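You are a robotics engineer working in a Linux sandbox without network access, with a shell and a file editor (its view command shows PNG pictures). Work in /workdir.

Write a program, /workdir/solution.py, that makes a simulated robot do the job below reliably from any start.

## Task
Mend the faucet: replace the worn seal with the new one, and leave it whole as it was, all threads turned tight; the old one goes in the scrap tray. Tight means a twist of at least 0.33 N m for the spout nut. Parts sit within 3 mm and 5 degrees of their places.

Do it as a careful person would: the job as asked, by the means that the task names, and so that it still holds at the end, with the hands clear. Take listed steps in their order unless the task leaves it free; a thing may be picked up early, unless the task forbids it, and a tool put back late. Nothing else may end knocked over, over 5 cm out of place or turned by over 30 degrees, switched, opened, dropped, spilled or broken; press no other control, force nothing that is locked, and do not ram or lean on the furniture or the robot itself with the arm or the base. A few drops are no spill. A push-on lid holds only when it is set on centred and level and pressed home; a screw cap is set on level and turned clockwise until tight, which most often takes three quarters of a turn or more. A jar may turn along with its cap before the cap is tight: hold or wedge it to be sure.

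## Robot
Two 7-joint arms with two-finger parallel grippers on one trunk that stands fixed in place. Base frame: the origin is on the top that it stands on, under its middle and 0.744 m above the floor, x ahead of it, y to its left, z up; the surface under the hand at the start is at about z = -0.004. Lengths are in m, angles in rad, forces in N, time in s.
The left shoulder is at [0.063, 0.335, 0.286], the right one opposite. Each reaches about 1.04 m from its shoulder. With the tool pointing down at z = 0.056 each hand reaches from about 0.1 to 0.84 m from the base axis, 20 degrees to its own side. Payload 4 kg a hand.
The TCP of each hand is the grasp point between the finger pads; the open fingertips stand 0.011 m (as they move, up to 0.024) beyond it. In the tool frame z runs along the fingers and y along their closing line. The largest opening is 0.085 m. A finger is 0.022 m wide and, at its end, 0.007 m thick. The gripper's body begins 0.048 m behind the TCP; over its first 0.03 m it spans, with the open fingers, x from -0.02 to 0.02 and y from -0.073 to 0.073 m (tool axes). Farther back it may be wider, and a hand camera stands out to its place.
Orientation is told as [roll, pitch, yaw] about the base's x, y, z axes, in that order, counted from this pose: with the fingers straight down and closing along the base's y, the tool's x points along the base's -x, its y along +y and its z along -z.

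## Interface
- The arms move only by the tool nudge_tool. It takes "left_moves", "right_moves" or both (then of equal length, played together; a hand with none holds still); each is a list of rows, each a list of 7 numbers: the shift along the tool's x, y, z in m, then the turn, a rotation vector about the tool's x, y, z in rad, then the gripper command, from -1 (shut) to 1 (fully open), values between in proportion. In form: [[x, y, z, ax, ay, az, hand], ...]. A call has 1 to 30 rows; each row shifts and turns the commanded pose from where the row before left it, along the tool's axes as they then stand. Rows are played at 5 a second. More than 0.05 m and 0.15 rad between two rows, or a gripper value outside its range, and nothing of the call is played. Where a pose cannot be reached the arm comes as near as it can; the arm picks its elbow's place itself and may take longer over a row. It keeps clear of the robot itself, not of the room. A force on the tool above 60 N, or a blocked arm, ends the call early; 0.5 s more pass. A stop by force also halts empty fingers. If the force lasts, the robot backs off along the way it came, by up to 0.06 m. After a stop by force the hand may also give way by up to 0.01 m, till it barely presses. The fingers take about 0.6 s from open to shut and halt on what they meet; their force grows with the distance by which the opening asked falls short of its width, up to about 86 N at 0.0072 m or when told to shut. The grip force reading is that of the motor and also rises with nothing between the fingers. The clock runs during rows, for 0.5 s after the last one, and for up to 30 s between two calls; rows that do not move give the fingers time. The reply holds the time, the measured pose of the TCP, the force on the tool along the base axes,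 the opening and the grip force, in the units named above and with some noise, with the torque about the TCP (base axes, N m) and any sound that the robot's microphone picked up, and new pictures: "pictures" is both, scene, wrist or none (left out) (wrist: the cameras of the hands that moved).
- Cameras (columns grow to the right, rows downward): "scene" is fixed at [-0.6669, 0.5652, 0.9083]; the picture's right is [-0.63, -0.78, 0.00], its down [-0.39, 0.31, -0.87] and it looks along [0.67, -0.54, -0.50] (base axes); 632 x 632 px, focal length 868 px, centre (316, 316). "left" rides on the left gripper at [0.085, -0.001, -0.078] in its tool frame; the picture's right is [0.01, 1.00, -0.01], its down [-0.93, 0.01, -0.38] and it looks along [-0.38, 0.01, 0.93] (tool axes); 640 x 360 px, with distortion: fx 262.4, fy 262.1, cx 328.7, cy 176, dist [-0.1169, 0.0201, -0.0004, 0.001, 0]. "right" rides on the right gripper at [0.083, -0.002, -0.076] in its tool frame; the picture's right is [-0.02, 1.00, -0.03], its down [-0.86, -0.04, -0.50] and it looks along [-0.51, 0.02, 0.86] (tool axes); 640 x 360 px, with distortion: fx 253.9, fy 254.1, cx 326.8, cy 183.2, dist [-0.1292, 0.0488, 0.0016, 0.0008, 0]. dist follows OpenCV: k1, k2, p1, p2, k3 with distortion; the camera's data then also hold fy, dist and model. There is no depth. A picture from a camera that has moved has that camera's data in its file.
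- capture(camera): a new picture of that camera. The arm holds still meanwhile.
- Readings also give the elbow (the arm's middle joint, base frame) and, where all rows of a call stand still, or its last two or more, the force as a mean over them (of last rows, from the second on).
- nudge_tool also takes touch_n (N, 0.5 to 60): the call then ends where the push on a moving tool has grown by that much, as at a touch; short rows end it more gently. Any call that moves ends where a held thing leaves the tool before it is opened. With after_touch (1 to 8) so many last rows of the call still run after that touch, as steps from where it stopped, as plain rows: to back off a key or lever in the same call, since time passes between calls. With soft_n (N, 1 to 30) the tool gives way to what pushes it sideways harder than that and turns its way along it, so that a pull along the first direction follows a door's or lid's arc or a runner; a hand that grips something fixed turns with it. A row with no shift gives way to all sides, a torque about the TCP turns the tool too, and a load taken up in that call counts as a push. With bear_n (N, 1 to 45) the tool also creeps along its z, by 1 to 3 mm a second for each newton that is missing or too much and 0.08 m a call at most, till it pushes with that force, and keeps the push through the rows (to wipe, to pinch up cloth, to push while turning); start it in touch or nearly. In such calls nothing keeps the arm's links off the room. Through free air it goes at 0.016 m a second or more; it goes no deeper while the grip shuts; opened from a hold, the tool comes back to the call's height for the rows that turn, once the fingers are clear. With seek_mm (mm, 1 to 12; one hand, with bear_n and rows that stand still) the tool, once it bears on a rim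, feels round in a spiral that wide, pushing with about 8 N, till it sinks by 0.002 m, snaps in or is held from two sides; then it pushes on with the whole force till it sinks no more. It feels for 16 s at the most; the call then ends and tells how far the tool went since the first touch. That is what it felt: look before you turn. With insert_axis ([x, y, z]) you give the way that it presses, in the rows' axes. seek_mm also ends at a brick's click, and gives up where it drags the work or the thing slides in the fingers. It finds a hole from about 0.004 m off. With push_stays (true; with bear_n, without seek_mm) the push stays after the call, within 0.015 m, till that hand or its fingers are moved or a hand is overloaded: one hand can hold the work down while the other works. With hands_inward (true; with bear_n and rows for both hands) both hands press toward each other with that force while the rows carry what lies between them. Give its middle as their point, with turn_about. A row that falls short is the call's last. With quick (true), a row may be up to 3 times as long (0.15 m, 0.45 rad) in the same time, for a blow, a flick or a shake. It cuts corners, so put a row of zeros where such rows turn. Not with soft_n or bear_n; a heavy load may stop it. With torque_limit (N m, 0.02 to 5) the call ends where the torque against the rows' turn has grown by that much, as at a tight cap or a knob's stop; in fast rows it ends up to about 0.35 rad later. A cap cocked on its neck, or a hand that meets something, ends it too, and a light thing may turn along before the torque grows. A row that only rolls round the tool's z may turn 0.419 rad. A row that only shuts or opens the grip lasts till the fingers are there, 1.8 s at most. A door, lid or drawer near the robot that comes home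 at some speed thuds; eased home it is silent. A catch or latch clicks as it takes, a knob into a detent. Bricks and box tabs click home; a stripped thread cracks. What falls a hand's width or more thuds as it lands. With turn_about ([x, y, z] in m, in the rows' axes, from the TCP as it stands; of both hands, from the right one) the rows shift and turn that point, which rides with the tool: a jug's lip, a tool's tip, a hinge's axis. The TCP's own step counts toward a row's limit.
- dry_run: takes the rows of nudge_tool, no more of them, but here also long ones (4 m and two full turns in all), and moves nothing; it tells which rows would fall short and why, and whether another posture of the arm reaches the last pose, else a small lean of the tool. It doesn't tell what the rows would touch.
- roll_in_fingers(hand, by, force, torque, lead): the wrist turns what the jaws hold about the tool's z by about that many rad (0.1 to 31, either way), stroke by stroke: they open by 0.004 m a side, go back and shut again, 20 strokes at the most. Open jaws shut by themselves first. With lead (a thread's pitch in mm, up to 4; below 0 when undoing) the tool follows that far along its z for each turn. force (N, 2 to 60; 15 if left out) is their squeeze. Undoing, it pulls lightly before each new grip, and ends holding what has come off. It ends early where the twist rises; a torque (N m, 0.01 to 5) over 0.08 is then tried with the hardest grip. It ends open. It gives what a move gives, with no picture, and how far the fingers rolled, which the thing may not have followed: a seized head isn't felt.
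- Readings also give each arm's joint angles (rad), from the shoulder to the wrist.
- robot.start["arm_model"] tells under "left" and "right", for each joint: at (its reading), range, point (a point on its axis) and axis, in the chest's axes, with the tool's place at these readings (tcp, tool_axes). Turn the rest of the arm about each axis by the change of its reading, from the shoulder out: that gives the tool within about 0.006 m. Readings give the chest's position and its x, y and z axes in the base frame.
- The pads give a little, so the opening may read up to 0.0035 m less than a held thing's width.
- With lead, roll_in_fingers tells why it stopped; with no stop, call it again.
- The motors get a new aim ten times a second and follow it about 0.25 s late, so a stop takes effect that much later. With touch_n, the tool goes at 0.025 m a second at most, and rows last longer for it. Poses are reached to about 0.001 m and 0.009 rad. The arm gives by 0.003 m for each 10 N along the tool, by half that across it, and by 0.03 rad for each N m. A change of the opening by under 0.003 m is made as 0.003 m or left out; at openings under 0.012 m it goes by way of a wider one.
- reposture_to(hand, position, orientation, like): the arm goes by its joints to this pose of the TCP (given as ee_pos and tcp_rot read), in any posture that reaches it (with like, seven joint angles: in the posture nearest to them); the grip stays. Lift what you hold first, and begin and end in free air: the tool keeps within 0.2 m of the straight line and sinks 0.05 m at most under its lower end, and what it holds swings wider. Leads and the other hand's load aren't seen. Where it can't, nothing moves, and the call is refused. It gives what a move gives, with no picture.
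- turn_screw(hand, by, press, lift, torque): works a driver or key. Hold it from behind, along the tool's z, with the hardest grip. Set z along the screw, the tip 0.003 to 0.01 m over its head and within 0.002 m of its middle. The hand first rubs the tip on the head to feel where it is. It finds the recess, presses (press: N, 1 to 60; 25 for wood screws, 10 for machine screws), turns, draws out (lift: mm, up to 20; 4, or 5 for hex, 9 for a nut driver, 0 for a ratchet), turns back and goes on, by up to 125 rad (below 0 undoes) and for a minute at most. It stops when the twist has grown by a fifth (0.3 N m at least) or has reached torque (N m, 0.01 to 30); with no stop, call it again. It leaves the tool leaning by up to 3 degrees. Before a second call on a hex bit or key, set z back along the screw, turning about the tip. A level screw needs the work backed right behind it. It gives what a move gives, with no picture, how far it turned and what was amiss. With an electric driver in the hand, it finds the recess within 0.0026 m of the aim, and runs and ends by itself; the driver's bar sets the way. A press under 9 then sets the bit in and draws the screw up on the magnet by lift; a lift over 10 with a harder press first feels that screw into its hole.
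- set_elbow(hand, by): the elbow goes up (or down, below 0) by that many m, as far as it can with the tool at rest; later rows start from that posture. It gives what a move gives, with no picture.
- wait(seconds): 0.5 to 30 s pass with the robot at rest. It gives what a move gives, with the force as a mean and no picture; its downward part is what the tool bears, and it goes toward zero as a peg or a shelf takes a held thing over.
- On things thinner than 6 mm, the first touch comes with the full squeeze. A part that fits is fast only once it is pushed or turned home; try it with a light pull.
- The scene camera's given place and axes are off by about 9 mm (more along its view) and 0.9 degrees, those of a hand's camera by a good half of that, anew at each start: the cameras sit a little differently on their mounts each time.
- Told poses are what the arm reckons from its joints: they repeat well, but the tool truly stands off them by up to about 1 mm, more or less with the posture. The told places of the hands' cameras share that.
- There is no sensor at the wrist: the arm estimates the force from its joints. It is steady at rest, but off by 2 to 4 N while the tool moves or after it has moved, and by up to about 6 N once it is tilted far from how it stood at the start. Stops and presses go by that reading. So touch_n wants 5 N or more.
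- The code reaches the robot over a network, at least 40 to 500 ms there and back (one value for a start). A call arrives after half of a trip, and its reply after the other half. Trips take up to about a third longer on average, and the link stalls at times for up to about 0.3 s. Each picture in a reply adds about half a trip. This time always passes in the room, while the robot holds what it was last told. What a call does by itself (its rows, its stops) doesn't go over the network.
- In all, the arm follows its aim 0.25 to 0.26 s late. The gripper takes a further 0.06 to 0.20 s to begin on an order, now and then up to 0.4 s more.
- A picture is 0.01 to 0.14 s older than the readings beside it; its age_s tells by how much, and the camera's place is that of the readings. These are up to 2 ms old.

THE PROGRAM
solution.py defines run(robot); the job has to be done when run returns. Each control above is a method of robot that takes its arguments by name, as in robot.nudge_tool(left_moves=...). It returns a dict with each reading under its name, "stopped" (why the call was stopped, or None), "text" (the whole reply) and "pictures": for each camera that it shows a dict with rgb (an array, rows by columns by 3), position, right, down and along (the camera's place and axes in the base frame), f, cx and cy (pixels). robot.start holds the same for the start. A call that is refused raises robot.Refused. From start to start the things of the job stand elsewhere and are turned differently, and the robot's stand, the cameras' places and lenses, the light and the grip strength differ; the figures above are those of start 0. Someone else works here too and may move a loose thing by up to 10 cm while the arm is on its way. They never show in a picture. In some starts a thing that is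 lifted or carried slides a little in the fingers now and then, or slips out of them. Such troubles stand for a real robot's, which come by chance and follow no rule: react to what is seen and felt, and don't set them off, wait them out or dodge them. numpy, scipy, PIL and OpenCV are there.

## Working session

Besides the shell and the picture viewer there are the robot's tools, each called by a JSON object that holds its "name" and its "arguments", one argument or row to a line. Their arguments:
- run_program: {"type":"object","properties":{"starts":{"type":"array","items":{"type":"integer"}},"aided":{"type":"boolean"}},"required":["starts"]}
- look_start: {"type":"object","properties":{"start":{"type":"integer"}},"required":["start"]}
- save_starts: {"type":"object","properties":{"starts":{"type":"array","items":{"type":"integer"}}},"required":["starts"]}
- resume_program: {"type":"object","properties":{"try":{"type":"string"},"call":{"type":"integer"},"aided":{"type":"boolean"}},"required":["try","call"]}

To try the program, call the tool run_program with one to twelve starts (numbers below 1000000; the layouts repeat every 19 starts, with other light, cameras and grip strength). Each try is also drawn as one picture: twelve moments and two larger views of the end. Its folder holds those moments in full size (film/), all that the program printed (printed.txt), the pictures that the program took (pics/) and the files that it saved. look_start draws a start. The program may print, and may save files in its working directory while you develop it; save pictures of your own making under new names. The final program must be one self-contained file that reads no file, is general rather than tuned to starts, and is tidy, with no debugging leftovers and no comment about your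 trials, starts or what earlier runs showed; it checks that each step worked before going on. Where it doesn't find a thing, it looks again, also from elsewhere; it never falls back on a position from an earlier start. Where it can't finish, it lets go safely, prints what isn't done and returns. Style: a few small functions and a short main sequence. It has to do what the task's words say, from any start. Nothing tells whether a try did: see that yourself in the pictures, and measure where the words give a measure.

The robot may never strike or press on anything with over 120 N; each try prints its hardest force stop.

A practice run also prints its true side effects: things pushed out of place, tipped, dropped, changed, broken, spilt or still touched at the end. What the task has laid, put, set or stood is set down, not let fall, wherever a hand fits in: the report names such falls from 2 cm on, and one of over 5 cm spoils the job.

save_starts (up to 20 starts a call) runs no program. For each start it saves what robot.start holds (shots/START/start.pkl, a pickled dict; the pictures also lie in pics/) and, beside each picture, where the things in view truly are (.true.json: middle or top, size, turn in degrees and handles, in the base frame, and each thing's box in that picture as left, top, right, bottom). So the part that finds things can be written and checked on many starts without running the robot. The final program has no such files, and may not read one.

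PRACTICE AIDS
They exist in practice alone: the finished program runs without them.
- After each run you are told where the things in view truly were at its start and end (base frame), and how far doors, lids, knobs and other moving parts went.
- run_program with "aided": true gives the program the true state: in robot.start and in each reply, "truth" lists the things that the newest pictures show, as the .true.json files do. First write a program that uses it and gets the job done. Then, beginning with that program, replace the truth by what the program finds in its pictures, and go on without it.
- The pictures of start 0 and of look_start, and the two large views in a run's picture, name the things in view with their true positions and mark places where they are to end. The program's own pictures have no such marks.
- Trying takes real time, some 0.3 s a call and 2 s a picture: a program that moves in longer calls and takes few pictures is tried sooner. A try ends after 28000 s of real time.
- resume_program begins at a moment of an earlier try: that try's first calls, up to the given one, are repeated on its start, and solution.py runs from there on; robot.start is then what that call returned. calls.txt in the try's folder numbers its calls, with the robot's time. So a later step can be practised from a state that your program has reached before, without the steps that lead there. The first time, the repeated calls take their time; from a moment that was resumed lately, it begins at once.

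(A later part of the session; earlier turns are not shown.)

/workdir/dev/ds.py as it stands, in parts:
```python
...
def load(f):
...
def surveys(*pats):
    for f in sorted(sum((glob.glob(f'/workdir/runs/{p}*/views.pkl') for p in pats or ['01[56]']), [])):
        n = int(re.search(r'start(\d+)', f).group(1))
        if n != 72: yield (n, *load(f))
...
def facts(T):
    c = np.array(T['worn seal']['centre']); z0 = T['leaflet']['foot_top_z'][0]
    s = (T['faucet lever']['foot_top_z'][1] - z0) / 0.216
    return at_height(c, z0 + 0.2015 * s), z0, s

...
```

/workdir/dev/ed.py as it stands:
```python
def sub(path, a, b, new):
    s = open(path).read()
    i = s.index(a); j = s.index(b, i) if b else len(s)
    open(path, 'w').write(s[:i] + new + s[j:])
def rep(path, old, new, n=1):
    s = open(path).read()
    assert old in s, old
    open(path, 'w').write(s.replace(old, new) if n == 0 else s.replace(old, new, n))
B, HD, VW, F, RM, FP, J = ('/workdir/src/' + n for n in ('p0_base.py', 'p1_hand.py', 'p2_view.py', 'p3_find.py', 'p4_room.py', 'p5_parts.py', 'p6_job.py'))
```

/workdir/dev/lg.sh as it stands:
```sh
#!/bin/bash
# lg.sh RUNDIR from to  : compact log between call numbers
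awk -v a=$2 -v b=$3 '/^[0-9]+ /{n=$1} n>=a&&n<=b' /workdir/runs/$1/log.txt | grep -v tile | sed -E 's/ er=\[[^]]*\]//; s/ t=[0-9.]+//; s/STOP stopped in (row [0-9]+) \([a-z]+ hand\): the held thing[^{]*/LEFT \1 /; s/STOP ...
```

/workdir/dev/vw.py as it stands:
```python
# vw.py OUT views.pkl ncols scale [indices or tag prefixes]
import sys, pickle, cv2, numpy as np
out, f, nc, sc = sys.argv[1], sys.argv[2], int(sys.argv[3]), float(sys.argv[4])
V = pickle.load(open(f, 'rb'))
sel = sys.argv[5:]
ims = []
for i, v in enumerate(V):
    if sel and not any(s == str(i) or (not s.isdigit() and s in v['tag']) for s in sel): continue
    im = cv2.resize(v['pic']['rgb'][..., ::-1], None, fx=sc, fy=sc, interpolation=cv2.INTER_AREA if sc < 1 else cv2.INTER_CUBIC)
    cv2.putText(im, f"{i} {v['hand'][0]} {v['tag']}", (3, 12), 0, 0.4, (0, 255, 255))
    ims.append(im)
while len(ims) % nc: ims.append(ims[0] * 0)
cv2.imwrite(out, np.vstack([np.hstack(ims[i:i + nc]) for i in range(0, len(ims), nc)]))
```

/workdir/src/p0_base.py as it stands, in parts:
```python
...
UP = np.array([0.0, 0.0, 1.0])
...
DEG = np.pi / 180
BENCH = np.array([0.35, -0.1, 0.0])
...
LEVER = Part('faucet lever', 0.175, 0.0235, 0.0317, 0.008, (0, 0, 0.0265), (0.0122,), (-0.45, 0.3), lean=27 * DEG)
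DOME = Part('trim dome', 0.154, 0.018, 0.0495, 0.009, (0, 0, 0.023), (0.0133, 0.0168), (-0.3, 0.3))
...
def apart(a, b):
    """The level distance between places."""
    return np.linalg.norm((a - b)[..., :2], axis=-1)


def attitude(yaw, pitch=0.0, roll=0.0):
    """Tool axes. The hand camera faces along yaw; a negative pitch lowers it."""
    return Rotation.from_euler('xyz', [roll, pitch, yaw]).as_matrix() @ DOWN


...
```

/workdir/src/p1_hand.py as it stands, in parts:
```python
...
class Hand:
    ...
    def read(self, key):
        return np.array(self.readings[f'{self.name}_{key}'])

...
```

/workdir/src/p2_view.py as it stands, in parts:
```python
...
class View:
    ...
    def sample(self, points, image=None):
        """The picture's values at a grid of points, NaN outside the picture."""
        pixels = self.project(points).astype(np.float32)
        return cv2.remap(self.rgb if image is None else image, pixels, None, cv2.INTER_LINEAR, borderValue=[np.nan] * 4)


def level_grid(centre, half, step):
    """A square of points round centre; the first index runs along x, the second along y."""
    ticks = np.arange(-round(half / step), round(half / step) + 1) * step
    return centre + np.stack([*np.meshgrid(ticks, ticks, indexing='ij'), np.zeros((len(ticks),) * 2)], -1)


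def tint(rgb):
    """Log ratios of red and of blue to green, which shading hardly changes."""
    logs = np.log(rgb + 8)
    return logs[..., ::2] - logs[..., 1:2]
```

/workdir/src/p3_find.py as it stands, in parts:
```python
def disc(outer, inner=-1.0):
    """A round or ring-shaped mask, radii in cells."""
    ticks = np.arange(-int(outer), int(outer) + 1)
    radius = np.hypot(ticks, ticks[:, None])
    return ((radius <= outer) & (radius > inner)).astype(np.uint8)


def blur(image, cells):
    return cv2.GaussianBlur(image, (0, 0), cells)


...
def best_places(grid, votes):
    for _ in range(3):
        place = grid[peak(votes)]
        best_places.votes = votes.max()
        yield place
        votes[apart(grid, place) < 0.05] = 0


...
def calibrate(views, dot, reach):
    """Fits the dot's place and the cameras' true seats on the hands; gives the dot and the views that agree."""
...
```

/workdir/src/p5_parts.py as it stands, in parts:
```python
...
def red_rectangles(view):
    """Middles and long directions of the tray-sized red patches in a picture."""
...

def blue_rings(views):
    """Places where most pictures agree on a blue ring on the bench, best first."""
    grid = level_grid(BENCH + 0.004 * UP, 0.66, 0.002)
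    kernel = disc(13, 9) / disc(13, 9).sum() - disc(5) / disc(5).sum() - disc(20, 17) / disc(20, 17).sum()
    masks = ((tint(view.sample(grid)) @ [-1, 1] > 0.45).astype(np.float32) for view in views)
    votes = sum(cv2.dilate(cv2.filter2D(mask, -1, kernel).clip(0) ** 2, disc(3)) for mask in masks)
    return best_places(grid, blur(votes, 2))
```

```bash
cd /workdir && python3 dev/events.py 024 025; grep -n "\* " runs/025_start117/log.txt | grep " in " | cut -c1-120 | head -120
```

```text
024_start102 156 LEFT l_off/cradle/jaws:seal | 190 MOVED new seal [  0   1 -17] yaw0 slip_on/line dist 0.02
024_start105 
024_start95 363 slid lever [2 2 1] yaw-0 tilt2 travel
024_start96 61 MOVED trim dome [ 20  28 -58] yaw314 de/set_down/let_go/line:dome dist 0.82 | 121 MOVED spout nut [-5  0 -4] yaw-3 ide/set_down/let_go/line:nut dist 0.80 | 164 LEFT l_off/cradle/jaws:seal
025_start115 
025_start116 39 slid lever [-1  0 11] yaw0 tilt1 line | 58 LEFT lay_aside/travel:dome
025_start117 118 MOVED spout nut [0 0 5] yaw0 unscrew/comes_along dist 0.02 | 122 slid nut [ 1 -1  6] yaw-0 tilt1 travel | 136 slid ring [-1 -1 -4] yaw-1 tilt1 travel | 154 slid spout [2 0 4] yaw-0 tilt3 travel | 167 LEFT off/lift_off/line:seal
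025_start118 189 LEFT off/lift_off/line:seal
025_start119 180 MOVED new seal [ -1   0 -17] yaw0 slip_on/line dist 0.02 | 398 slid lever [-1  2  2] yaw-176 tilt2 travel
025_start120 42 slid lever [2 0 1] yaw-0 tilt0 travel
025_start121 180 MOVED worn seal [ 0  1 59] yaw0 scrap/let_go/line:seal dist 0.02 | 180 MOVED scrap tray [ 1  0 60] yaw0 scrap/let_go/line:seal dist 0.02 | 182 MOVED worn seal [ 17   6 -59] yaw-13 pick_up/jaws:seal dist 0.09 | 182 MOVED scrap tray [  3   3 -60] yaw-1 pick_up/jaws:seal dist 0.08 | 397 slid dome [-1  0 -4] yaw-0 tilt0 sink | 415 slid lever [ 1  0 -4] yaw0 tilt0 sink
025_start126 
025_start128 151 slid spout [ 2 -1  3] yaw-0 tilt3 travel | 162 LEFT off/lift_off/line:seal
025_start129 
025_start130 126 MOVED spout nut [0 0 5] yaw0 unscrew/comes_along dist 0.02 | 171 MOVED worn seal [ 0  0 23] yaw0 pull_off/lift_off/line:seal dist 0.02 | 172 MOVED worn seal [  1   0 117] yaw0 pull_off/lift_off/line:seal dist 0.02 | 388 slid lever [ 1  0 -6] yaw0 tilt0 sink
025_start132 
52:        * faucet lever [375 155 206] yaw -104.0 tilt 0 in r [-31.4 -0.7 6.7]
54:        * faucet lever [375 155 211] yaw -104.0 tilt 0 in r [-31.4 -0.6 6.6]
58:        * faucet lever [197 40 38] yaw -91.0 tilt 27 in r [-32.1 -0.3 6.3]
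60:        * faucet lever [197 40 3] yaw -91.0 tilt 26 in r [-31.9 -0.2 6.3]
62:        * faucet lever [197 41 3] yaw -91.0 tilt 26 in r [-31.2 0.2 6.7]
76:        * trim dome [344 164 207] yaw -104.0 tilt 2 in r [0.9 -1.1 14.6]
80:        * trim dome [189 190 40] yaw 16.0 tilt 2 in r [1.1 0.5 14.1]
82:        * trim dome [188 191 2] yaw 15.0 tilt 1 in r [1.7 0.3 14.6]
84:        * trim dome [189 191 2] yaw 15.0 tilt 0 in r [1.3 1.1 14.5]
96:        * slip ring [345 164 124] yaw -103.0 tilt 1 in r [-0.8 1.2 28.6]
97:        * spout nut [344 163 135] yaw 172.0 tilt 0 in r [0.4 0.5 17.6]
99:        * spout nut [344 163 135] yaw 173.0 tilt 0 in r [0.4 0.5 17.6]
106:        * slip ring [345 163 124] yaw -102.0 tilt 2 in r [-0.4 0.0 28.9]
107:        * spout nut [344 163 136] yaw 93.0 tilt 0 in r [0.6 0.3 16.9]
114:        * spout nut [344 163 137] yaw 3.0 tilt 0 in r [0.3 0.3 16.7]
121:        * spout nut [344 163 138] yaw -86.0 tilt 0 in r [-0.5 0.6 16.8]
123:        * spout nut [344 163 138] yaw -87.0 tilt 0 in r [-0.5 0.6 16.8]
129:        * spout nut [344 163 139] yaw -177.0 tilt 0 in r [-0.5 0.5 17.2]
131:        * spout nut [344 163 139] yaw -176.0 tilt 0 in r [-0.5 0.5 17.2]
137:        * spout nut [344 163 141] yaw 94.0 tilt 0 in r [-0.8 0.5 16.2]
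144:        * spout nut [344 163 142] yaw 3.0 tilt 0 in r [0.1 0.4 16.4]
151:        * spout nut [344 163 143] yaw -87.0 tilt 0 in r [-0.1 0.3 16.6]
158:        * spout nut [345 163 145] yaw -177.0 tilt 0 in r [-0.2 0.2 16.5]
160:        * spout nut [345 163 150] yaw -177.0 tilt 0 in r [-0.0 0.9 16.8]
162:        * spout nut [345 162 174] yaw -177.0 tilt 0 in r [-0.4 0.2 16.9]
164:        * spout nut [345 163 199] yaw -177.0 tilt 0 in r [-0.6 0.5 17.0]
168:        * spout nut [219 279 29] yaw 85.0 tilt 1 in r [0.3 -0.8 22.1]
170:        * spout nut [220 280 0] yaw 85.0 tilt 0 in r [0.4 0.1 22.1]
172:        * spout nut [219 280 0] yaw 85.0 tilt 0 in r [0.6 -0.9 22.1]
182:        * slip ring [345 163 124] yaw -103.0 tilt 2 in r [-0.3 0.5 16.7]
184:        * slip ring [344 163 148] yaw -103.0 tilt 1 in r [0.2 -0.1 16.9]
186:        * slip ring [344 163 197] yaw -104.0 tilt 1 in r [0.7 0.3 17.0]
188:        * slip ring [345 163 196] yaw -104.0 tilt 1 in r [-0.3 0.3 17.6]
191:        * slip ring [467 -178 356] yaw 48.0 tilt 1 in r [-0.9 -0.5 14.0]
193:        * slip ring [440 -298 35] yaw -35.0 tilt 1 in r [-1.7 0.3 14.2]
195:        * slip ring [441 -299 -1] yaw -35.0 tilt 1 in r [-1.1 -0.2 15.1]
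197:        * slip ring [441 -298 -3] yaw -35.0 tilt 0 in r [-2.1 0.2 17.0]
208:        * spout [379 226 101] yaw 62.0 tilt 2 in l [-3.9 -0.3 13.7]
210:        * spout [379 226 126] yaw 62.0 tilt 2 in l [-3.9 -0.0 13.0]
212:        * spout [379 225 229] yaw 62.0 tilt 1 in l [-3.4 -0.2 13.3]
214:        * spout [379 225 228] yaw 62.0 tilt 1 in l [-3.4 -0.4 13.8]
217:        * spout [363 418 429] yaw -98.0 tilt 3 in l [-1.2 -0.3 17.6]
219:        * spout [360 482 433] yaw -90.0 tilt 12 in l [-1.1 0.1 17.2]
228:        * worn seal [344 163 60] yaw -102.0 tilt 0 in r [6.2 1.0 17.1]
230:        * worn seal [344 163 60] yaw -103.0 tilt 0 in r [6.1 0.9 17.0]
232:        * worn seal [344 163 60] yaw -101.0 tilt 0 in r [6.9 1.1 17.5]
234:        * worn seal [344 163 60] yaw -102.0 tilt 0 in r [6.8 1.1 17.5]
236:        * worn seal [344 163 60] yaw -100.0 tilt 0 in r [6.8 1.2 17.5]
238:        * worn seal [344 163 60] yaw -93.0 tilt 0 in r [20.6 0.3 34.7]
```

```bash
cd /workdir && python3 - <<'E'
import pickle
V=pickle.load(open('runs/025_start119/views.pkl','rb'))
print([(i,v['tag']) for i,v in enumerate(V)])
E
python3 dev/vw.py v/a.png runs/025_start119/views.pkl 2 1 lower_onto slip_on/look | head
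```

```text
[(0, 'start'), (1, 'start'), (2, 'survey/look'), (3, 'survey/look'), (4, 'survey/look'), (5, 'survey/look'), (6, 'survey/look'), (7, 'survey/look'), (8, 'find_faucet/circle/look'), (9, 'find_faucet/circle/look'), (10, 'find_faucet/circle/look'), (11, 'find_faucet/circle/look'), (12, 'find_faucet/circle/look'), (13, 'find_faucet/circle/look'), (14, 'locate/look:seal'), (15, 'lay_aside/look:lever'), (16, 'lay_aside/look:dome'), (17, 'lay_aside/look:nut'), (18, 'lay_aside/look:ring'), (19, 'look'), (20, 'look'), (21, 'scrap/look'), (22, 'scrap/look'), (23, 'pick_up/locate/look:seal'), (24, 'slip_on/look'), (25, 'slip_on/look'), (26, 'slip_on/look'), (27, 'slip_on/look'), (28, 'put_on/lower_onto/look:spout'), (29, 'put_on/look:spout'), (30, 'pick_up/locate/look:ring'), (31, 'put_on/lower_onto/look:ring'), (32, 'put_on/look:ring'), (33, 'pick_up/locate/look:nut'), (34, 'screw_on/lower_onto/look:nut'), (35, 'pick_up/locate/look:dome'), (36, 'press_on/lower_onto/look:dome'), (37, 'press_on/look:dome'), (38, 'pick_up/locate/look:lever'), (39, 'press_on/lower_onto/look:lever'), (40, 'press_on/look:lever')]
```

```bash
cd /workdir && python3 dev/vw.py v/a.png runs/025_start119/views.pkl 3 0.85 20 24 26 27 28 29 31 34 36 37 39 40
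```

```text
(no output)
```

View /workdir/v/a.png

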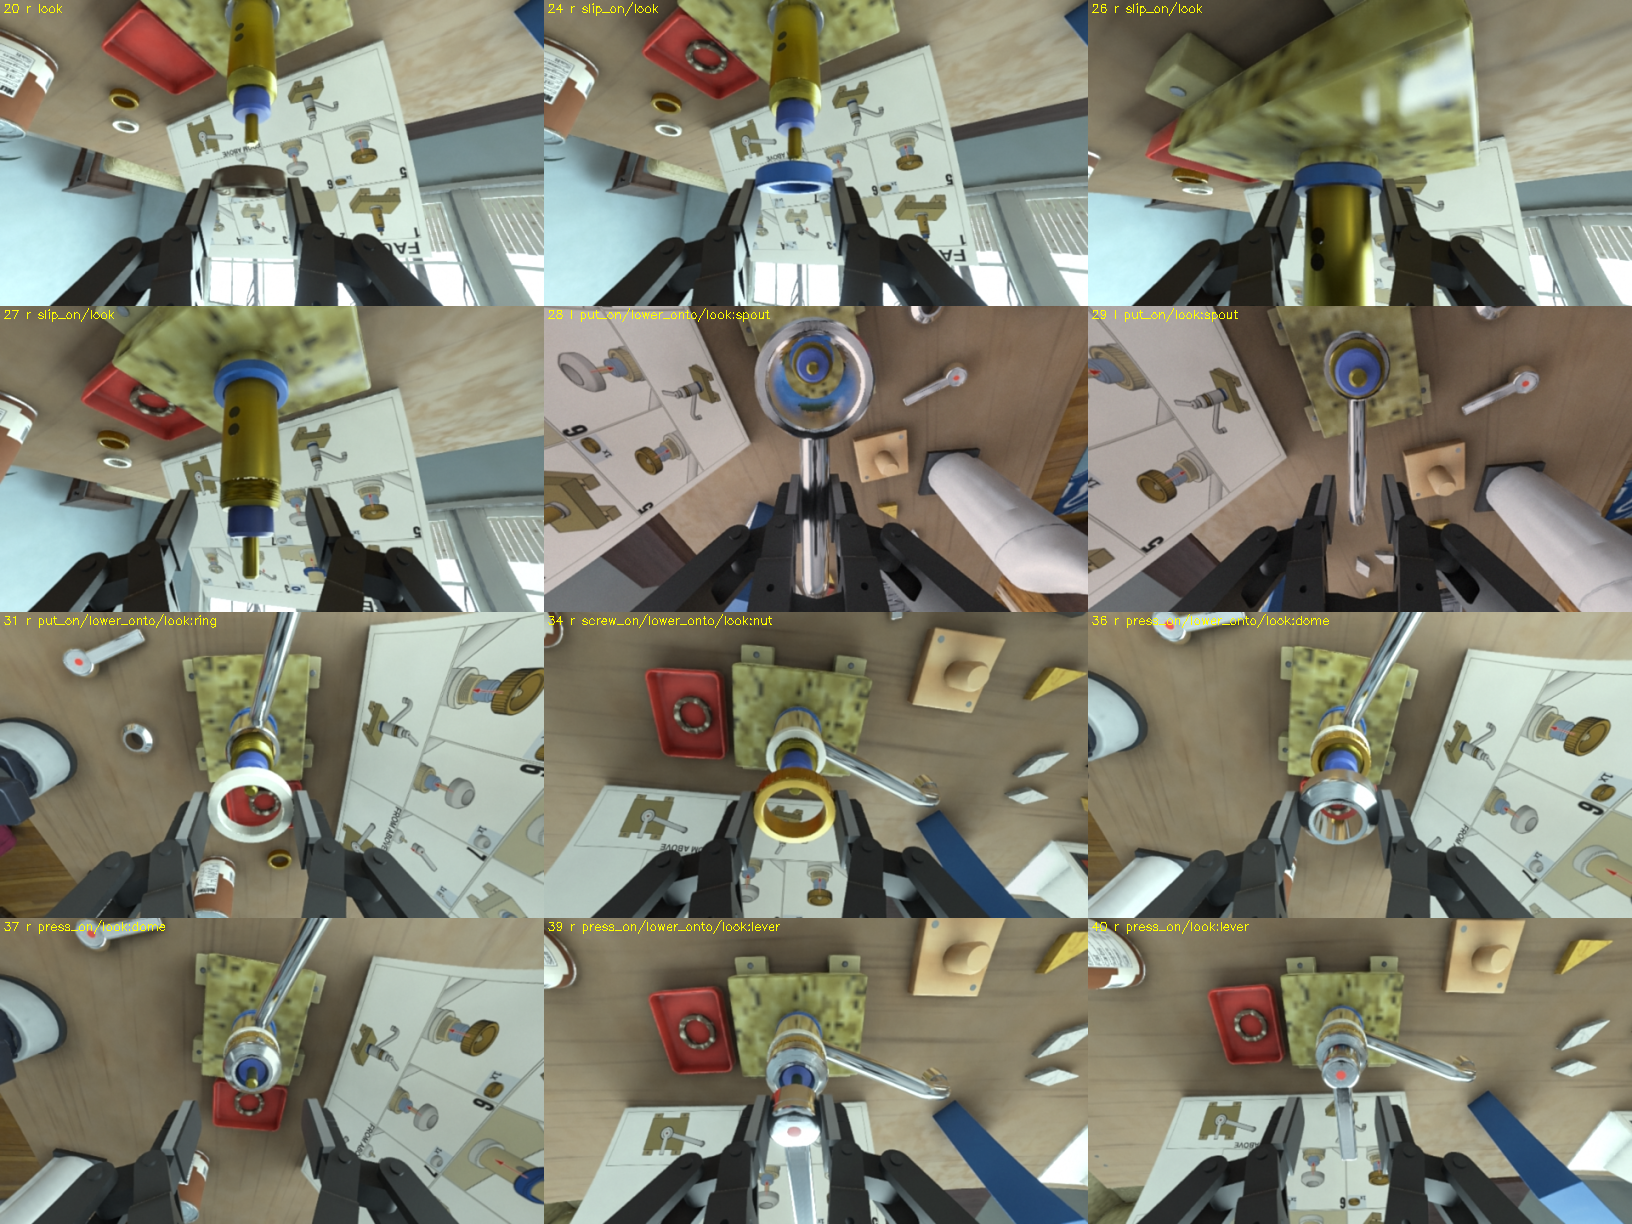

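```bash
cd /workdir && python3 - <<'E'
exec(open('/workdir/dev/ds.py').read())
for f in sorted(glob.glob('runs/02[45]*/calls.pkl')):
    D=pickle.load(open(f,'rb')); s=D['state']['scale']
    if not s: continue
    out=[]
    for c in D['calls']:
        t=c['tag']
        if ('cradle' in t or ('lift_off' in t and 'seal' in t)):
            r=c['reply']; h=c['hand']; ask=(c['kw'][h+'_moves'][-1][6]+1)*42.5
            R=attitude(*np.array(r[h+'_tcp_rot'])[::-1]); e=R.T@(np.array(r[h+'_ee_pos'])-c['belief'][0])
            out.append(f"{'N' if 'slip_on' in t else 'L' if 'lift' in t else ''}{ask-54*s:.1f}>{r[h+'_finger_gap']*1e3-54*s:.1f}/{r[h+'_finger_force']:.0f}y{e[1]*1e3:.1f}"+('!' if r['stopped'] else ''))
    if out: print(f.split('start')[1][:3], ' '.join(out))
E
dev/lg.sh 025_start126 14 30 330; dev/lg.sh 025_start115 24 45 250
```

```text
102 -3.7>-3.1/4y0.6 3.3>3.8/0y-0.4 -3.7>-2.8/2y0.2! 3.3>3.2/0y-0.3 -3.7>-3.1/3y0.2 3.3>3.8/0y0.1 -3.7>-3.1/2y0.3 3.3>4.1/0y0.2 -3.7>-3.1/4y0.1 3.3>3.8/0y0.2 -3.7>-3.1/2y0.2 L-3.7>-3.1/2y0.4 L-3.7>-3.1/1y-0.3 L-10.0>-11.8/6y-0.0 N-3.7>-4.0/1y0.1
105 -3.5>-2.6/2y0.3 3.5>3.4/0y0.3 -3.5>-3.0/3y0.4 L-3.5>-3.0/2y0.3 L-3.5>-3.0/2y0.6 L-10.0>-11.4/6y0.0 N-3.5>-3.0/1y-0.3
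95/ -3.6>-2.7/16y1.0 3.4>2.9/0y-0.5 -3.6>-2.7/7y0.9 3.4>3.6/0y-0.5 -3.6>-2.7/17y1.0 3.4>2.9/0y0.2 -3.6>-2.7/6y1.0 3.4>3.6/0y-0.1 -3.6>-2.7/6y0.8 3.4>3.6/0y-0.8 -3.6>-2.7/16y0.9 L-3.6>-2.7/16y0.8 L-3.6>-4.8/4y-0.6 L-10.0>-11.1/6y-0.3 N-3.6>-3.3/1y0.2
96/ -3.5>-2.8/3y0.8 3.5>3.2/0y-0.3 -3.5>-2.8/4y1.1 3.5>4.0/0y-0.5 -3.5>-3.2/41y1.4! L-3.5>-2.8/1y-0.4 L-3.5>-2.8/1y0.7 L-10.0>-11.6/6y0.3
117 -3.5>-2.8/5y-0.9 3.5>3.9/0y-0.8 -3.9>-2.8/6y-0.9 3.5>3.9/0y-0.9 -4.4>-3.1/17y-1.0 L-4.4>-9.2/0y-0.2!
118 -3.4>7.0/1y-0.1 3.6>3.7/0y-0.1 -9.6>-2.9/37y-0.2 L-9.6>-2.9/28y-0.3 L-9.6>-9.5/0y-0.0!
119 -3.4>-2.4/10y0.3 3.6>3.3/0y0.2 -4.1>-2.6/18y0.3 3.6>3.3/1y0.4 -4.6>-2.6/26y0.4 3.6>4.1/0y0.4 -5.1>-2.6/33y0.4 3.6>4.1/0y0.4 -5.7>-2.6/35y0.3 3.6>4.1/0y0.4 -6.2>-2.6/50y0.3 L-6.2>-2.6/48y0.4 L-6.2>-8.3/4y-0.8 L-10.0>-10.7/4y-0.4 N-3.4>-3.4/0y0.0
120 -3.6>-2.5/3y0.2 3.4>3.5/0y0.2 -4.3>-2.5/12y0.2 3.4>3.3/0y0.2 -5.0>-2.5/22y0.2 3.4>4.0/0y0.2 -5.6>-2.8/29y0.2 3.4>4.0/0y0.2 -6.1>-2.8/35y0.2 3.4>4.0/0y0.2 -6.6>-2.8/41y0.2 L-6.6>-2.8/41y-0.0 L-6.6>-7.3/5y-0.1 L-10.0>-10.0/5y-0.1 N-3.6>-3.2/2y-0.1
121 -3.6>-3.2/2y0.1 L-3.6>-3.8/2y-0.0 L-3.6>-3.8/1y-0.1 L-10.0>-9.8/5y-0.0 N-3.6>-3.2/1y0.1
128 -3.6>-2.9/6y-0.2 3.4>4.0/0y-0.2 -4.1>-3.2/79y-0.3 L-4.1>-3.2/8y-0.1!
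130 -3.6>-3.6/1y-0.3 L-3.6>-3.6/1y-0.1 L-3.6>-3.6/1y-0.1 L-10.0>-12.2/6y-0.2 N-3.6>-3.2/1y0.2

14 survey/travel l p=[240.7 120.5 449.5] a=[-90 0 0] e=[0.7 0.5 -0.5] F=[2 1 -2] Tz=-0.07 g=20.0/20 ff=0 q=[0.9 -0.1 0.1 1.5 0 1.7 -2.4]
15 survey/look pic 7
16 survey/travel l p=[359.9 480.9 450.1] a=[-90 10 0] e=[-0.1 0.9 0.1] F=[0 -1 -2] Tz=-0.14 g=20.0/20 ff=0 q=[0.3 -0 0.6 1.4 0.2 1.7 -1.2]
17 find_faucet/travel r p=[360.5 -479.6 450.3] a=[90 10 -0] e=[0.5 0.4 0.3] F=[-1 0 1] Tz=0.06 g=20.3/20 ff=0 q=[0.1 0 0.4 1.4 0.2 1.7 -1.2]
18 find_faucet/circle/travel r p=[194.3 233.7 337.0] a=[118 0 0] e=[-0.4 0.5 0.3] F=[-0 -1 -1] Tz=0.07 g=20.3/20 ff=0.1 q=[1.4 0.7 0 0.8 -0 1.7 -2.4]
19 find_faucet/circle/travel r p=[195 232.8 269.2] a=[118 0 0] e=[0.3 -0.4 -0.9] F=[-0 -1 1] Tz=-0.02 g=20.3/20 ff=0.2 q=[1.4 0.7 0 1 -0 1.5 -2.4]
20 find_faucet/circle/look pic 8
21 find_faucet/circle/travel r p=[220.8 253.3 298.6] a=[159 20 0] e=[-9.4 -28.3 -8.4] F=[0 -1 -0] Tz=0.08 g=20.3/20 ff=0.1 q=[1.5 0.8 0 0.7 0.3 1.7 -1.8] {'right hand out of reach, approached as far as the arm can': 'row 9 (row 9: the arm would meet the other arm; short by 0.014 m and 0.105 rad)'}
state {'foot': None, 'scale': None, 'yaws': {}, 'mounts': {'right': array([ 0.002, 0.004, -0.001, -0.01 , 0.002, -0.007]), 'left': array([ 0. , 0.005, 0.005, -0.007, 0.001, 0.002])}, 'bench': {'right': array([145.684, 123.705, 104.968], dtype=float32), 'left': array([136.753, 119.942, 102.324], dtype=float32)}, 'work': 'right'}


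24 find_faucet/circle/travel r p=[233.3 85.8 267.7] a=[-94 0 0] e=[-0.1 -0.2 -0.0] F=[-1 0 -1] Tz=-0.15 g=20.1/20 ff=0.1 q=[0.7 0.5 -0.7 1.5 0.3 1.3 0.0]
25 find_faucet/circle/look pic 11
26 find_faucet/circle/travel r p=[344 84.6 269.9] a=[-42 25 0] e=[0.4 -0.1 0.6] F=[1 0 -1] Tz=0.23 g=20.1/20 ff=0 q=[0.1 0.8 -1.1 1.4 0.3 1.3 1.2]
27 find_faucet/circle/look pic 12
28 find_faucet/circle/travel r p=[325.3 112.5 247.8] a=[10 0 0] e=[0.1 0.6 0.1] F=[-0 -1 1] Tz=0.11 g=20.1/20 ff=0.2 q=[0.5 0.8 -1.1 1.3 0.7 1.5 1.8]
29 find_faucet/circle/look pic 13
 roomiest [200 210 55] [-90 0 0] margin 0.041 ease 0.73
30 map_bench/travel:spout r p=[200 210.4 55.2] a=[-90 -0 -0] e=[-0 0.4 0.2] F=[0 -0 -2] Tz=-0.01 g=20.1/20 ff=0.1 q=[1 1 -0.6 1.4 0.6 1 -0.2]
31 map_bench/sink:spout r p=[200.7 210.2 20.6] a=[-90 -0 -0] e=[0.7 0.1 20.6] F=[2 -2 -0] Tz=0.08 g=20.1/20 ff=0.1 TOUCH
32 locate/look:seal pic 14
33 lay_out_seal/travel r p=[404 -363.5 439.3] a=[113 -0 -1] e=[-1 0.5 -0.3] F=[-1 -0 -0] Tz=-0.08 g=20.1/20 ff=0 q=[-0.2 0.1 -0.1 1.4 -0 1.7 -1.1]
34 lay_out_seal/travel r p=[359.5 -480.5 450.2] a=[90 10 0] e=[-0.5 -0.5 0.2] F=[1 -1 -0] Tz=-0.05 g=20.1/20 ff=0 q=[-0.3 0 0.1 1.4 0.2 1.7 -1.2]
35 lay_out_seal/pick_up/jaws:seal r p=[359.7 -480.2 449.8] a=[90 10 -0] e=[-0.2 -0.1 -0.3] F=[1 -1 0] Tz=-0.06 g=85.2/85 ff=0
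 roomiest [438 56 20] [0 -19 0] margin -0.006 ease 0.31
36 lay_out_seal/pick_up/travel:seal r p=[393.8 -35.3 383.6] a=[-49 -0 -0] e=[0.3 0.4 -1.0] F=[-1 -2 -0] Tz=0.02 g=85.2/85 ff=0.1 q=[0.3 0.4 -0.8 1.2 0.3 1.6 1.3]
37 lay_out_seal/pick_up/travel:seal r p=[432.2 62 114.7] a=[0 -19 2] e=[-5.7 6 35.2] F=[2 -2 2] Tz=0.09 g=85.2/85 ff=0 q=[0.5 0.7 -0.7 1.7 1 0.8 1.5] STOP stopped in row 16 (right hand): the force on the tool passed its limit at 76 N (the readings ar
state {'foot': array([ 0.316, 0.11 , -0.004]), 'scale': np.float64(0.9533846785757434), 'yaws': {'faucet lever': np.float64(5.550147021341968), 'spout': np.float64(0.5846852994181004)}, 'mounts': {'right': array([-0.002, -0.004, 0.01 , -0.008, 0.014,
```

```bash
cd /workdir && python3 - <<'E'
exec(open('/workdir/dev/ds.py').read())
for f in sorted(glob.glob('runs/02[45]*/calls.pkl')):
    D=pickle.load(open(f,'rb')); s=D['state']['scale']
    if not s: continue
    out=[]
    for c in D['calls']:
        t=c['tag']; r=c['reply']; h=c['hand']
        if t.startswith(('pull_off/grip','unscrew/grip')): out.append(f"{t.split(':')[1][0]} {r[h+'_finger_gap']*1e3/s:.1f}/{r[h+'_finger_force']:.0f}")
        if t.startswith('press_on/sink'): out.append(f"P{t.split(':')[1][0]} z{(r[h+'_ee_pos'][2]-D['state']['foot'][2]-s*(LEVER if 'lever' in t else DOME).seat)*1e3:.1f} F{r[h+'_force'][2]:.0f}")
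        if r.get('heard'): out.append(f"<{r['heard']}@{t.split('/')[-1]}>")
    if out: print(f.split('start')[1][:3], ' '.join(out))
E
dev/lg.sh 025_start116 36 60 250
```

```text
102 <snap@jaws> l 31.7/53 <pop@line:lever> d 47.7/53 <pop@line:dome> n 48.3/31 r 50.6/16 s 18.7/54
105 l 31.3/35 <pop@line:lever> d 49.3/35 <pop@line:dome> n 47.0/21 r 51.7/17 s 18.3/36
95/ l 31.4/56 <pop@line:lever> d 48.5/56 <pop@line:dome> n 47.8/28 r 51.3/16 s 18.9/57 Pd z24.0 F1 <snap@sink:dome> Pl z27.1 F-1 <snap@sink:lever>
96/ l 31.4/43 <pop@line:lever> d 48.1/43 <pop@line:dome> <thud, thud@jaws:dome> <thud@line:dome> n 47.7/26 <thud@jaws:nut> r 51.4/17 s 18.4/44
116 l 31.7/39 <pop@line:lever> d 47.9/39 <pop@line:dome> <thud@travel:dome>
117 l 31.6/57 <pop@line:lever> d 47.8/51 <pop@line:dome> n 48.1/31 r 51.1/18 s 18.4/65
118 l 31.9/46 <pop@line:lever> d 48.9/46 <pop@line:dome> n 48.5/22 r 51.1/18 s 18.9/47
119 <snap@jaws> l 31.5/88 <pop@line:lever> d 48.7/88 <pop@line:dome> n 47.3/49 r 52.4/41 s 18.4/90 Pd z23.0 F-0 <snap@sink:dome> <snap@sink:lever> Pl z25.5 F0
120 l 31.5/72 <pop@line:lever> d 49.3/72 <pop@line:dome> n 48.0/42 r 52.0/28 s 18.7/74 Pd z23.7 F-0 <snap@sink:dome> Pl z25.8 F1 <snap@sink:lever>
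121 <snap@jaws> l 31.6/45 <pop@line:lever> d 49.5/50 <pop@line:dome> n 46.5/17 r 50.7/17 s 18.5/56 <snap@sink:dome> Pd z20.2 F6 <pop@sink:dome> Pl z22.2 F1 <snap@sink:lever>
128 l 31.8/57 <pop@line:lever> d 49.1/62 <pop@line:dome> n 48.1/28 r 52.1/25 s 18.7/83
130 l 31.5/73 <pop@line:lever> d 49.2/73 <pop@line:dome> n 48.0/36 r 51.2/16 s 18.5/74 Pd z23.8 F-0 <snap@sink:dome> Pl z21.4 F42 <snap@sink:lever> Pl z21.4 F-1

36 pull_off/straddle/line:lever r p=[300.7 -13.3 201.4] a=[-5 0 -0] e=[0.5 0.2 -0.4] F=[-0 -3 2] Tz=-0.04 g=49.6/49.2 ff=0
37 pull_off/straddle/sink:lever r p=[300.6 -13.7 193.7] a=[-5 0 -0] e=[0.3 -0.2 -0.1] F=[-1 -3 2] Tz=0.00 g=49.6/49.2 ff=0
38 pull_off/grip/jaws:lever r p=[300.7 -13.8 193.7] a=[-5 -0 0] e=[0.4 -0.3 -0.1] F=[-0 -3 1] Tz=0.05 g=31.2/23.2 ff=39.2
39 pull_off/lift_off/line:lever r p=[300.2 -13.6 220.6] a=[-5 -0 0] e=[-0.1 -0.2 2.8] F=[-1 -2 2] Tz=0.00 g=31.2/23.2 ff=36.9 {'heard': 'pop'} * faucet lever [333 -17 203] yaw -95 tilt 1 in r [-32.9 -0.4 17.7]
40 pull_off/lift_off/line:lever r p=[300.5 -13.4 225.9] a=[-5 -0 0] e=[0.2 0.1 2.5] F=[-1 -2 1] Tz=0.00 g=31.2/23.2 ff=37.5 * faucet lever [334 -17 208] yaw -95 tilt 1 in r [-33.7 -0.5 18.0]
41 pull_off/lift_off/grip/jaws:lever r p=[300.5 -13.4 225.7] a=[-5 -0 0] e=[0.1 0.1 1.5] F=[-2 -2 1] Tz=0.00 g=31.2/23.2 ff=37.5 * faucet lever [334 -16 208] yaw -95 tilt 1 in r [-33.6 0.5 17.8]
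 roomiest [390 246 26] [150 27 0] margin 0.040 ease 0.44
42 lay_aside/travel:lever r p=[240.3 231.5 368.5] a=[150 0 0] e=[-0.2 -0.2 -1.5] F=[1 -2 0] Tz=0.06 g=31.2/23.2 ff=37.4 q=[1.2 0.8 -0.2 0.5 0.1 1.9 -1.8] * faucet lever [211 248 351] yaw 60 tilt 1 in r [-33.7 0.3 17.4]
43 lay_aside/travel:lever r p=[390.1 246.1 59.0] a=[150 27 -0] e=[0.6 0.1 -1.7] F=[-1 -1 2] Tz=0.20 g=31.2/23.2 ff=37.8 q=[1.3 1.2 0 0.8 0.5 1.3 -1.9] * faucet lever [371 257 28] yaw 60 tilt 28 in r [-33.7 0.1 17.6]
44 lay_aside/sink:lever r p=[389.7 246.7 36.0] a=[150 27 -0] e=[-0.1 0.7 17.3] F=[-1 -0 2] Tz=0.13 g=31.2/23.2 ff=37.3 TOUCH * faucet lever [370 258 6] yaw 60 tilt 26 in r [-33.9 0.1 16.4]
45 lay_aside/let_go/jaws:lever r p=[389.6 246.7 35.9] a=[150 27 -0] e=[-0.2 0.7 -0.1] F=[-1 -0 2] Tz=0.13 g=43.6/43.2 ff=0
46 lay_aside/let_go/line:lever r p=[390 246.4 96.2] a=[150 27 -0] e=[0.3 0.4 0.2] F=[-1 -2 1] Tz=0.20 g=43.6/43.2 ff=0
47 lay_aside/look:lever pic 15
 roomiest [300 -14 170] [10 0 0] margin 0.058 ease 0.46
48 pull_off/over_faucet/travel:dome r p=[298.3 39.7 369.7] a=[-39 -0 -0] e=[-0.6 0.1 -0.3] F=[2 -1 1] Tz=0.07 g=43.6/43.2 ff=0.1 q=[0.4 0.4 -0.9 1.3 0.3 1.6 1.2]
49 pull_off/over_faucet/travel:dome r p=[300.1 -13.2 249.1] a=[10 0 -0] e=[-0.1 0.4 -0.3] F=[-2 -2 2] Tz=0.00 g=43.6/43.2 ff=0.1 q=[0.2 0.5 -1.1 1.7 0.5 1.2 1.9]
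50 pull_off/straddle/jaws:dome r p=[300.2 -13.3 249.2] a=[10 0 -0] e=[0.1 0.1 -0.1] F=[-2 -1 2] Tz=0.01 g=66.8/66.8 ff=0
51 pull_off/straddle/line:dome r p=[299.4 -13.6 194.1] a=[10 0 0] e=[-0.7 -0.1 -0.5] F=[0 -2 4] Tz=0.03 g=66.8/66.8 ff=0
52 pull_off/straddle/line:dome r p=[299.6 -13.8 177.8] a=[10 0 -0] e=[-0.5 -0.3 0.1] F=[-0 -2 3] Tz=0.01 g=66.8/66.8 ff=0.1
53 pull_off/straddle/sink:dome r p=[300.6 -13.6 169.8] a=[10 0 -0] e=[0.7 0 0.2] F=[-0 -2 1] Tz=0.05 g=66.8/66.8 ff=0.1
54 pull_off/grip/jaws:dome r p=[300.8 -13.6 169.7] a=[10 0 -0] e=[0.9 0 0.1] F=[-0 -3 1] Tz=0.05 g=47.2/39.8 ff=38.7
55 pull_off/lift_off/line:dome r p=[300.2 -13.9 193.5] a=[10 0 -0] e=[0.2 -0.3 -0.1] F=[-0 -1 1] Tz=-0.04 g=47.2/39.8 ff=38.6 {'heard': 'pop'} * trim dome [300 -14 180] yaw -95 tilt 0 in r [0.2 -0.1 13.5]
56 pull_off/lift_off/line:dome r p=[300.6 -13 220.0] a=[10 0 -0] e=[0.5 0.7 0.0] F=[1 -1 1] Tz=0.02 g=47.2/39.8 ff=38.8 * trim dome [300 -13 206] yaw -95 tilt 0 in r [0.6 0.1 14.0]
57 pull_off/lift_off/grip/jaws:dome r p=[300.5 -13.2 219.5] a=[10 0 -0] e=[0.3 0.3 -0.5] F=[1 -0 1] Tz=0.04 g=47.2/39.8 ff=39.2
 roomiest [130 90 18] [-170 0 0] margin 0.033 ease 0.35
58 lay_aside/travel:dome r p=[145.6 84.4 369.9] a=[-156 0 0] e=[15.6 -5.6 79.2] F=[1 -3 2] Tz=0.00 g=40.4/39.8 ff=0.1 q=[1 0.3 -0.5 1.3 0.2 1.5 -1.1] LEFT row 26 {'heard': 'thud'} * trim dome [144 91 6] yaw 106 tilt 2
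state {'foot': array([ 0.3 , -0.014, -0.005]), 'scale': np.float64(0.9851828684285517), 'yaws': {'faucet lever': np.float64(6.191555521449884), 'spout': np.float64(1.2304571226560024), 'trim dome': np.float64(0.17453292519943292)}, 'mounts': {'right'
```

```bash
cd /workdir && cat > dev/t8.py <<'E'
exec(open('/workdir/dev/ds.py').read())
import time
for n, V, T, H in surveys(*sys.argv[1:]):
    V = [v for v in V if v.tag.startswith(('start', 'survey', 'find_f'))] or V
    dot, z0, s = facts(T)
    calibrate(V, dot, 0.02)
    tr = T['scrap tray']; c = np.array(tr['centre'])
    t0 = time.time()
    R = [r for v in V for r in red_rectangles(v)]
    good = [(apart(p, c) * 1e3, (y / DEG - tr['yaw'] + 90) % 180 - 90) for p, y in R if apart(p, c) < 0.03]
    b = [(round(apart(p, np.array(T['new seal']['centre'])) * 1e3), round(best_places.votes, 1)) for p in blue_rings(V)]
    print(n, len(V), 'tray', len(good), 'false', len(R) - len(good), np.round(np.median(good, 0)) if good else '', np.round(np.max(np.abs(good), 0)) if good else '', 'seal', *[f'{x}:{y:.1f}' for x, y in b], f'{time.time()-t0:.1f}s')
E
python3 dev/t8.py '01[56]' '02[45]'
```

```text
Traceback (most recent call last):
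  File "/workdir/dev/t8.py", line 11, in <module>
    b = [(round(apart(p, np.array(T['new seal']['centre'])) * 1e3), round(best_places.votes, 1)) for p in blue_rings(V)]
                                                                                                          ~~~~~~~~~~^^^
  File "/workdir/src/p5_parts.py", line 59, in blue_rings
    kernel = disc(13, 9) / disc(13, 9).sum() - disc(5) / disc(5).sum() - disc(20, 17) / disc(20, 17).sum()
             ~~~~~~~~~~~~~~~~~~~~~~~~~~~~~~~~^~~~~~~~~~~~~~~~~~~~~~~~~
ValueError: operands could not be broadcast together with shapes (27,27) (11,11) 
```

```bash
cd /workdir
python3 - <<'E'
exec(open('/workdir/dev/ed.py').read())
sub(FP,'def blue_rings',None,'''def blue_rings(views):
    """Places where most pictures agree on a blue ring on the bench, best first."""
    grid = level_grid(BENCH + 0.004 * UP, 0.66, 0.002)
    votes = 0
    for view in views:
        blue = (tint(view.sample(grid)) @ [-1, 1] > 0.45).astype(np.float32)
        hole, band, round_it = (cv2.filter2D(blue, -1, mask / mask.sum()) for mask in (disc(5), disc(13, 9), disc(20, 17)))
        votes += cv2.dilate((band - hole - round_it).clip(0) ** 2, disc(3))
    return best_places(grid, blur(votes, 2))
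''')
E
python3 dev/t8.py '01[56]' '02[45]'
```

```text
1 10 tray 7 false 0 [ 2. -0.] [2. 2.] seal 1:5.7 428:0.2 412:0.1 0.8s
10 10 tray 8 false 0 [ 3. -0.] [4. 1.] seal 2:4.2 746:0.2 767:0.1 0.8s
4 10 tray 5 false 0 [4. 0.] [23. 88.] seal 11:1.5 316:0.1 709:0.1 0.8s
7 10 tray 8 false 0 [5. 0.] [14.  2.] seal 4:5.2 772:0.2 705:0.2 0.7s
57 8 tray 7 false 0 [ 2. -0.] [9. 1.] seal 4:3.8 939:0.2 857:0.2 0.6s
59 8 tray 3 false 0 [ 3. -1.] [5. 4.] seal 2:1.8 291:0.2 471:0.1 0.6s
60 8 tray 7 false 0 [ 2. -0.] [6. 1.] seal 1:4.9 661:0.2 778:0.1 0.6s
62 8 tray 7 false 0 [ 8. -0.] [17.  2.] seal 9:1.6 810:0.2 732:0.2 0.6s
63 8 tray 5 false 1 [8. 1.] [11.  1.] seal 5:2.0 243:0.3 262:0.1 0.6s
65 8 tray 7 false 0 [3. 0.] [5. 1.] seal 4:5.5 743:0.2 629:0.1 0.6s
66 8 tray 7 false 1 [1. 2.] [3. 2.] seal 5:3.4 831:0.1 719:0.1 0.6s
68 8 tray 6 false 1 [8. 1.] [12.  1.] seal 19:1.6 779:0.1 398:0.1 0.6s
69 8 tray 8 false 0 [ 6. -0.] [15.  1.] seal 5:3.2 689:0.1 572:0.1 0.6s
71 8 tray 3 false 0 [5. 0.] [16.  1.] seal 2:4.6 319:0.3 248:0.2 0.6s
73 8 tray 6 false 0 [1. 0.] [4. 1.] seal 1:5.0 667:0.1 256:0.1 0.6s
102 14 tray 11 false 0 [0. 0.] [4. 1.] seal 1:7.5 388:0.1 786:0.1 1.0s
105 14 tray 10 false 0 [ 1. -1.] [7. 1.] seal 1:8.5 735:0.2 681:0.2 1.0s
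95 14 tray 9 false 0 [3. 0.] [5. 1.] seal 4:7.6 864:0.2 924:0.2 1.0s
96 14 tray 9 false 0 [ 2. -0.] [2. 2.] seal 2:6.6 435:0.3 432:0.1 1.0s
115 14 tray 11 false 0 [ 2. -0.] [6. 1.] seal 1:7.1 435:0.2 725:0.1 0.9s
116 14 tray 8 false 0 [2. 0.] [4. 4.] seal 2:1.5 880:0.2 1056:0.2 1.0s
117 14 tray 12 false 0 [ 4. -0.] [6. 1.] seal 4:4.5 649:0.2 572:0.2 0.9s
118 14 tray 5 false 0 [3. 2.] [7. 2.] seal 7:5.8 843:0.2 316:0.1 1.0s
119 14 tray 11 false 0 [ 2. -1.] [10. 86.] seal 4:6.8 465:0.2 418:0.2 1.0s
120 14 tray 8 false 0 [1. 0.] [26.  1.] seal 4:2.7 268:0.3 678:0.2 1.0s
121 14 tray 9 false 0 [2. 0.] [22.  5.] seal 1:7.0 318:0.3 653:0.2 1.0s
126 9 tray 7 false 0 [3. 0.] [24.  1.] seal 5:4.2 700:0.2 828:0.2 0.6s
128 14 tray 7 false 0 [2. 0.] [8. 1.] seal 1:10.2 651:0.2 265:0.2 1.0s
129 14 tray 8 false 0 [ 3. -0.] [7. 2.] seal 1:9.1 416:0.3 748:0.1 1.0s
130 14 tray 10 false 0 [3. 1.] [19. 83.] seal 1:9.8 409:0.2 831:0.2 1.1s
132 14 tray 9 false 0 [2. 0.] [11. 88.] seal 3:6.4 343:0.3 437:0.2 1.0s
```

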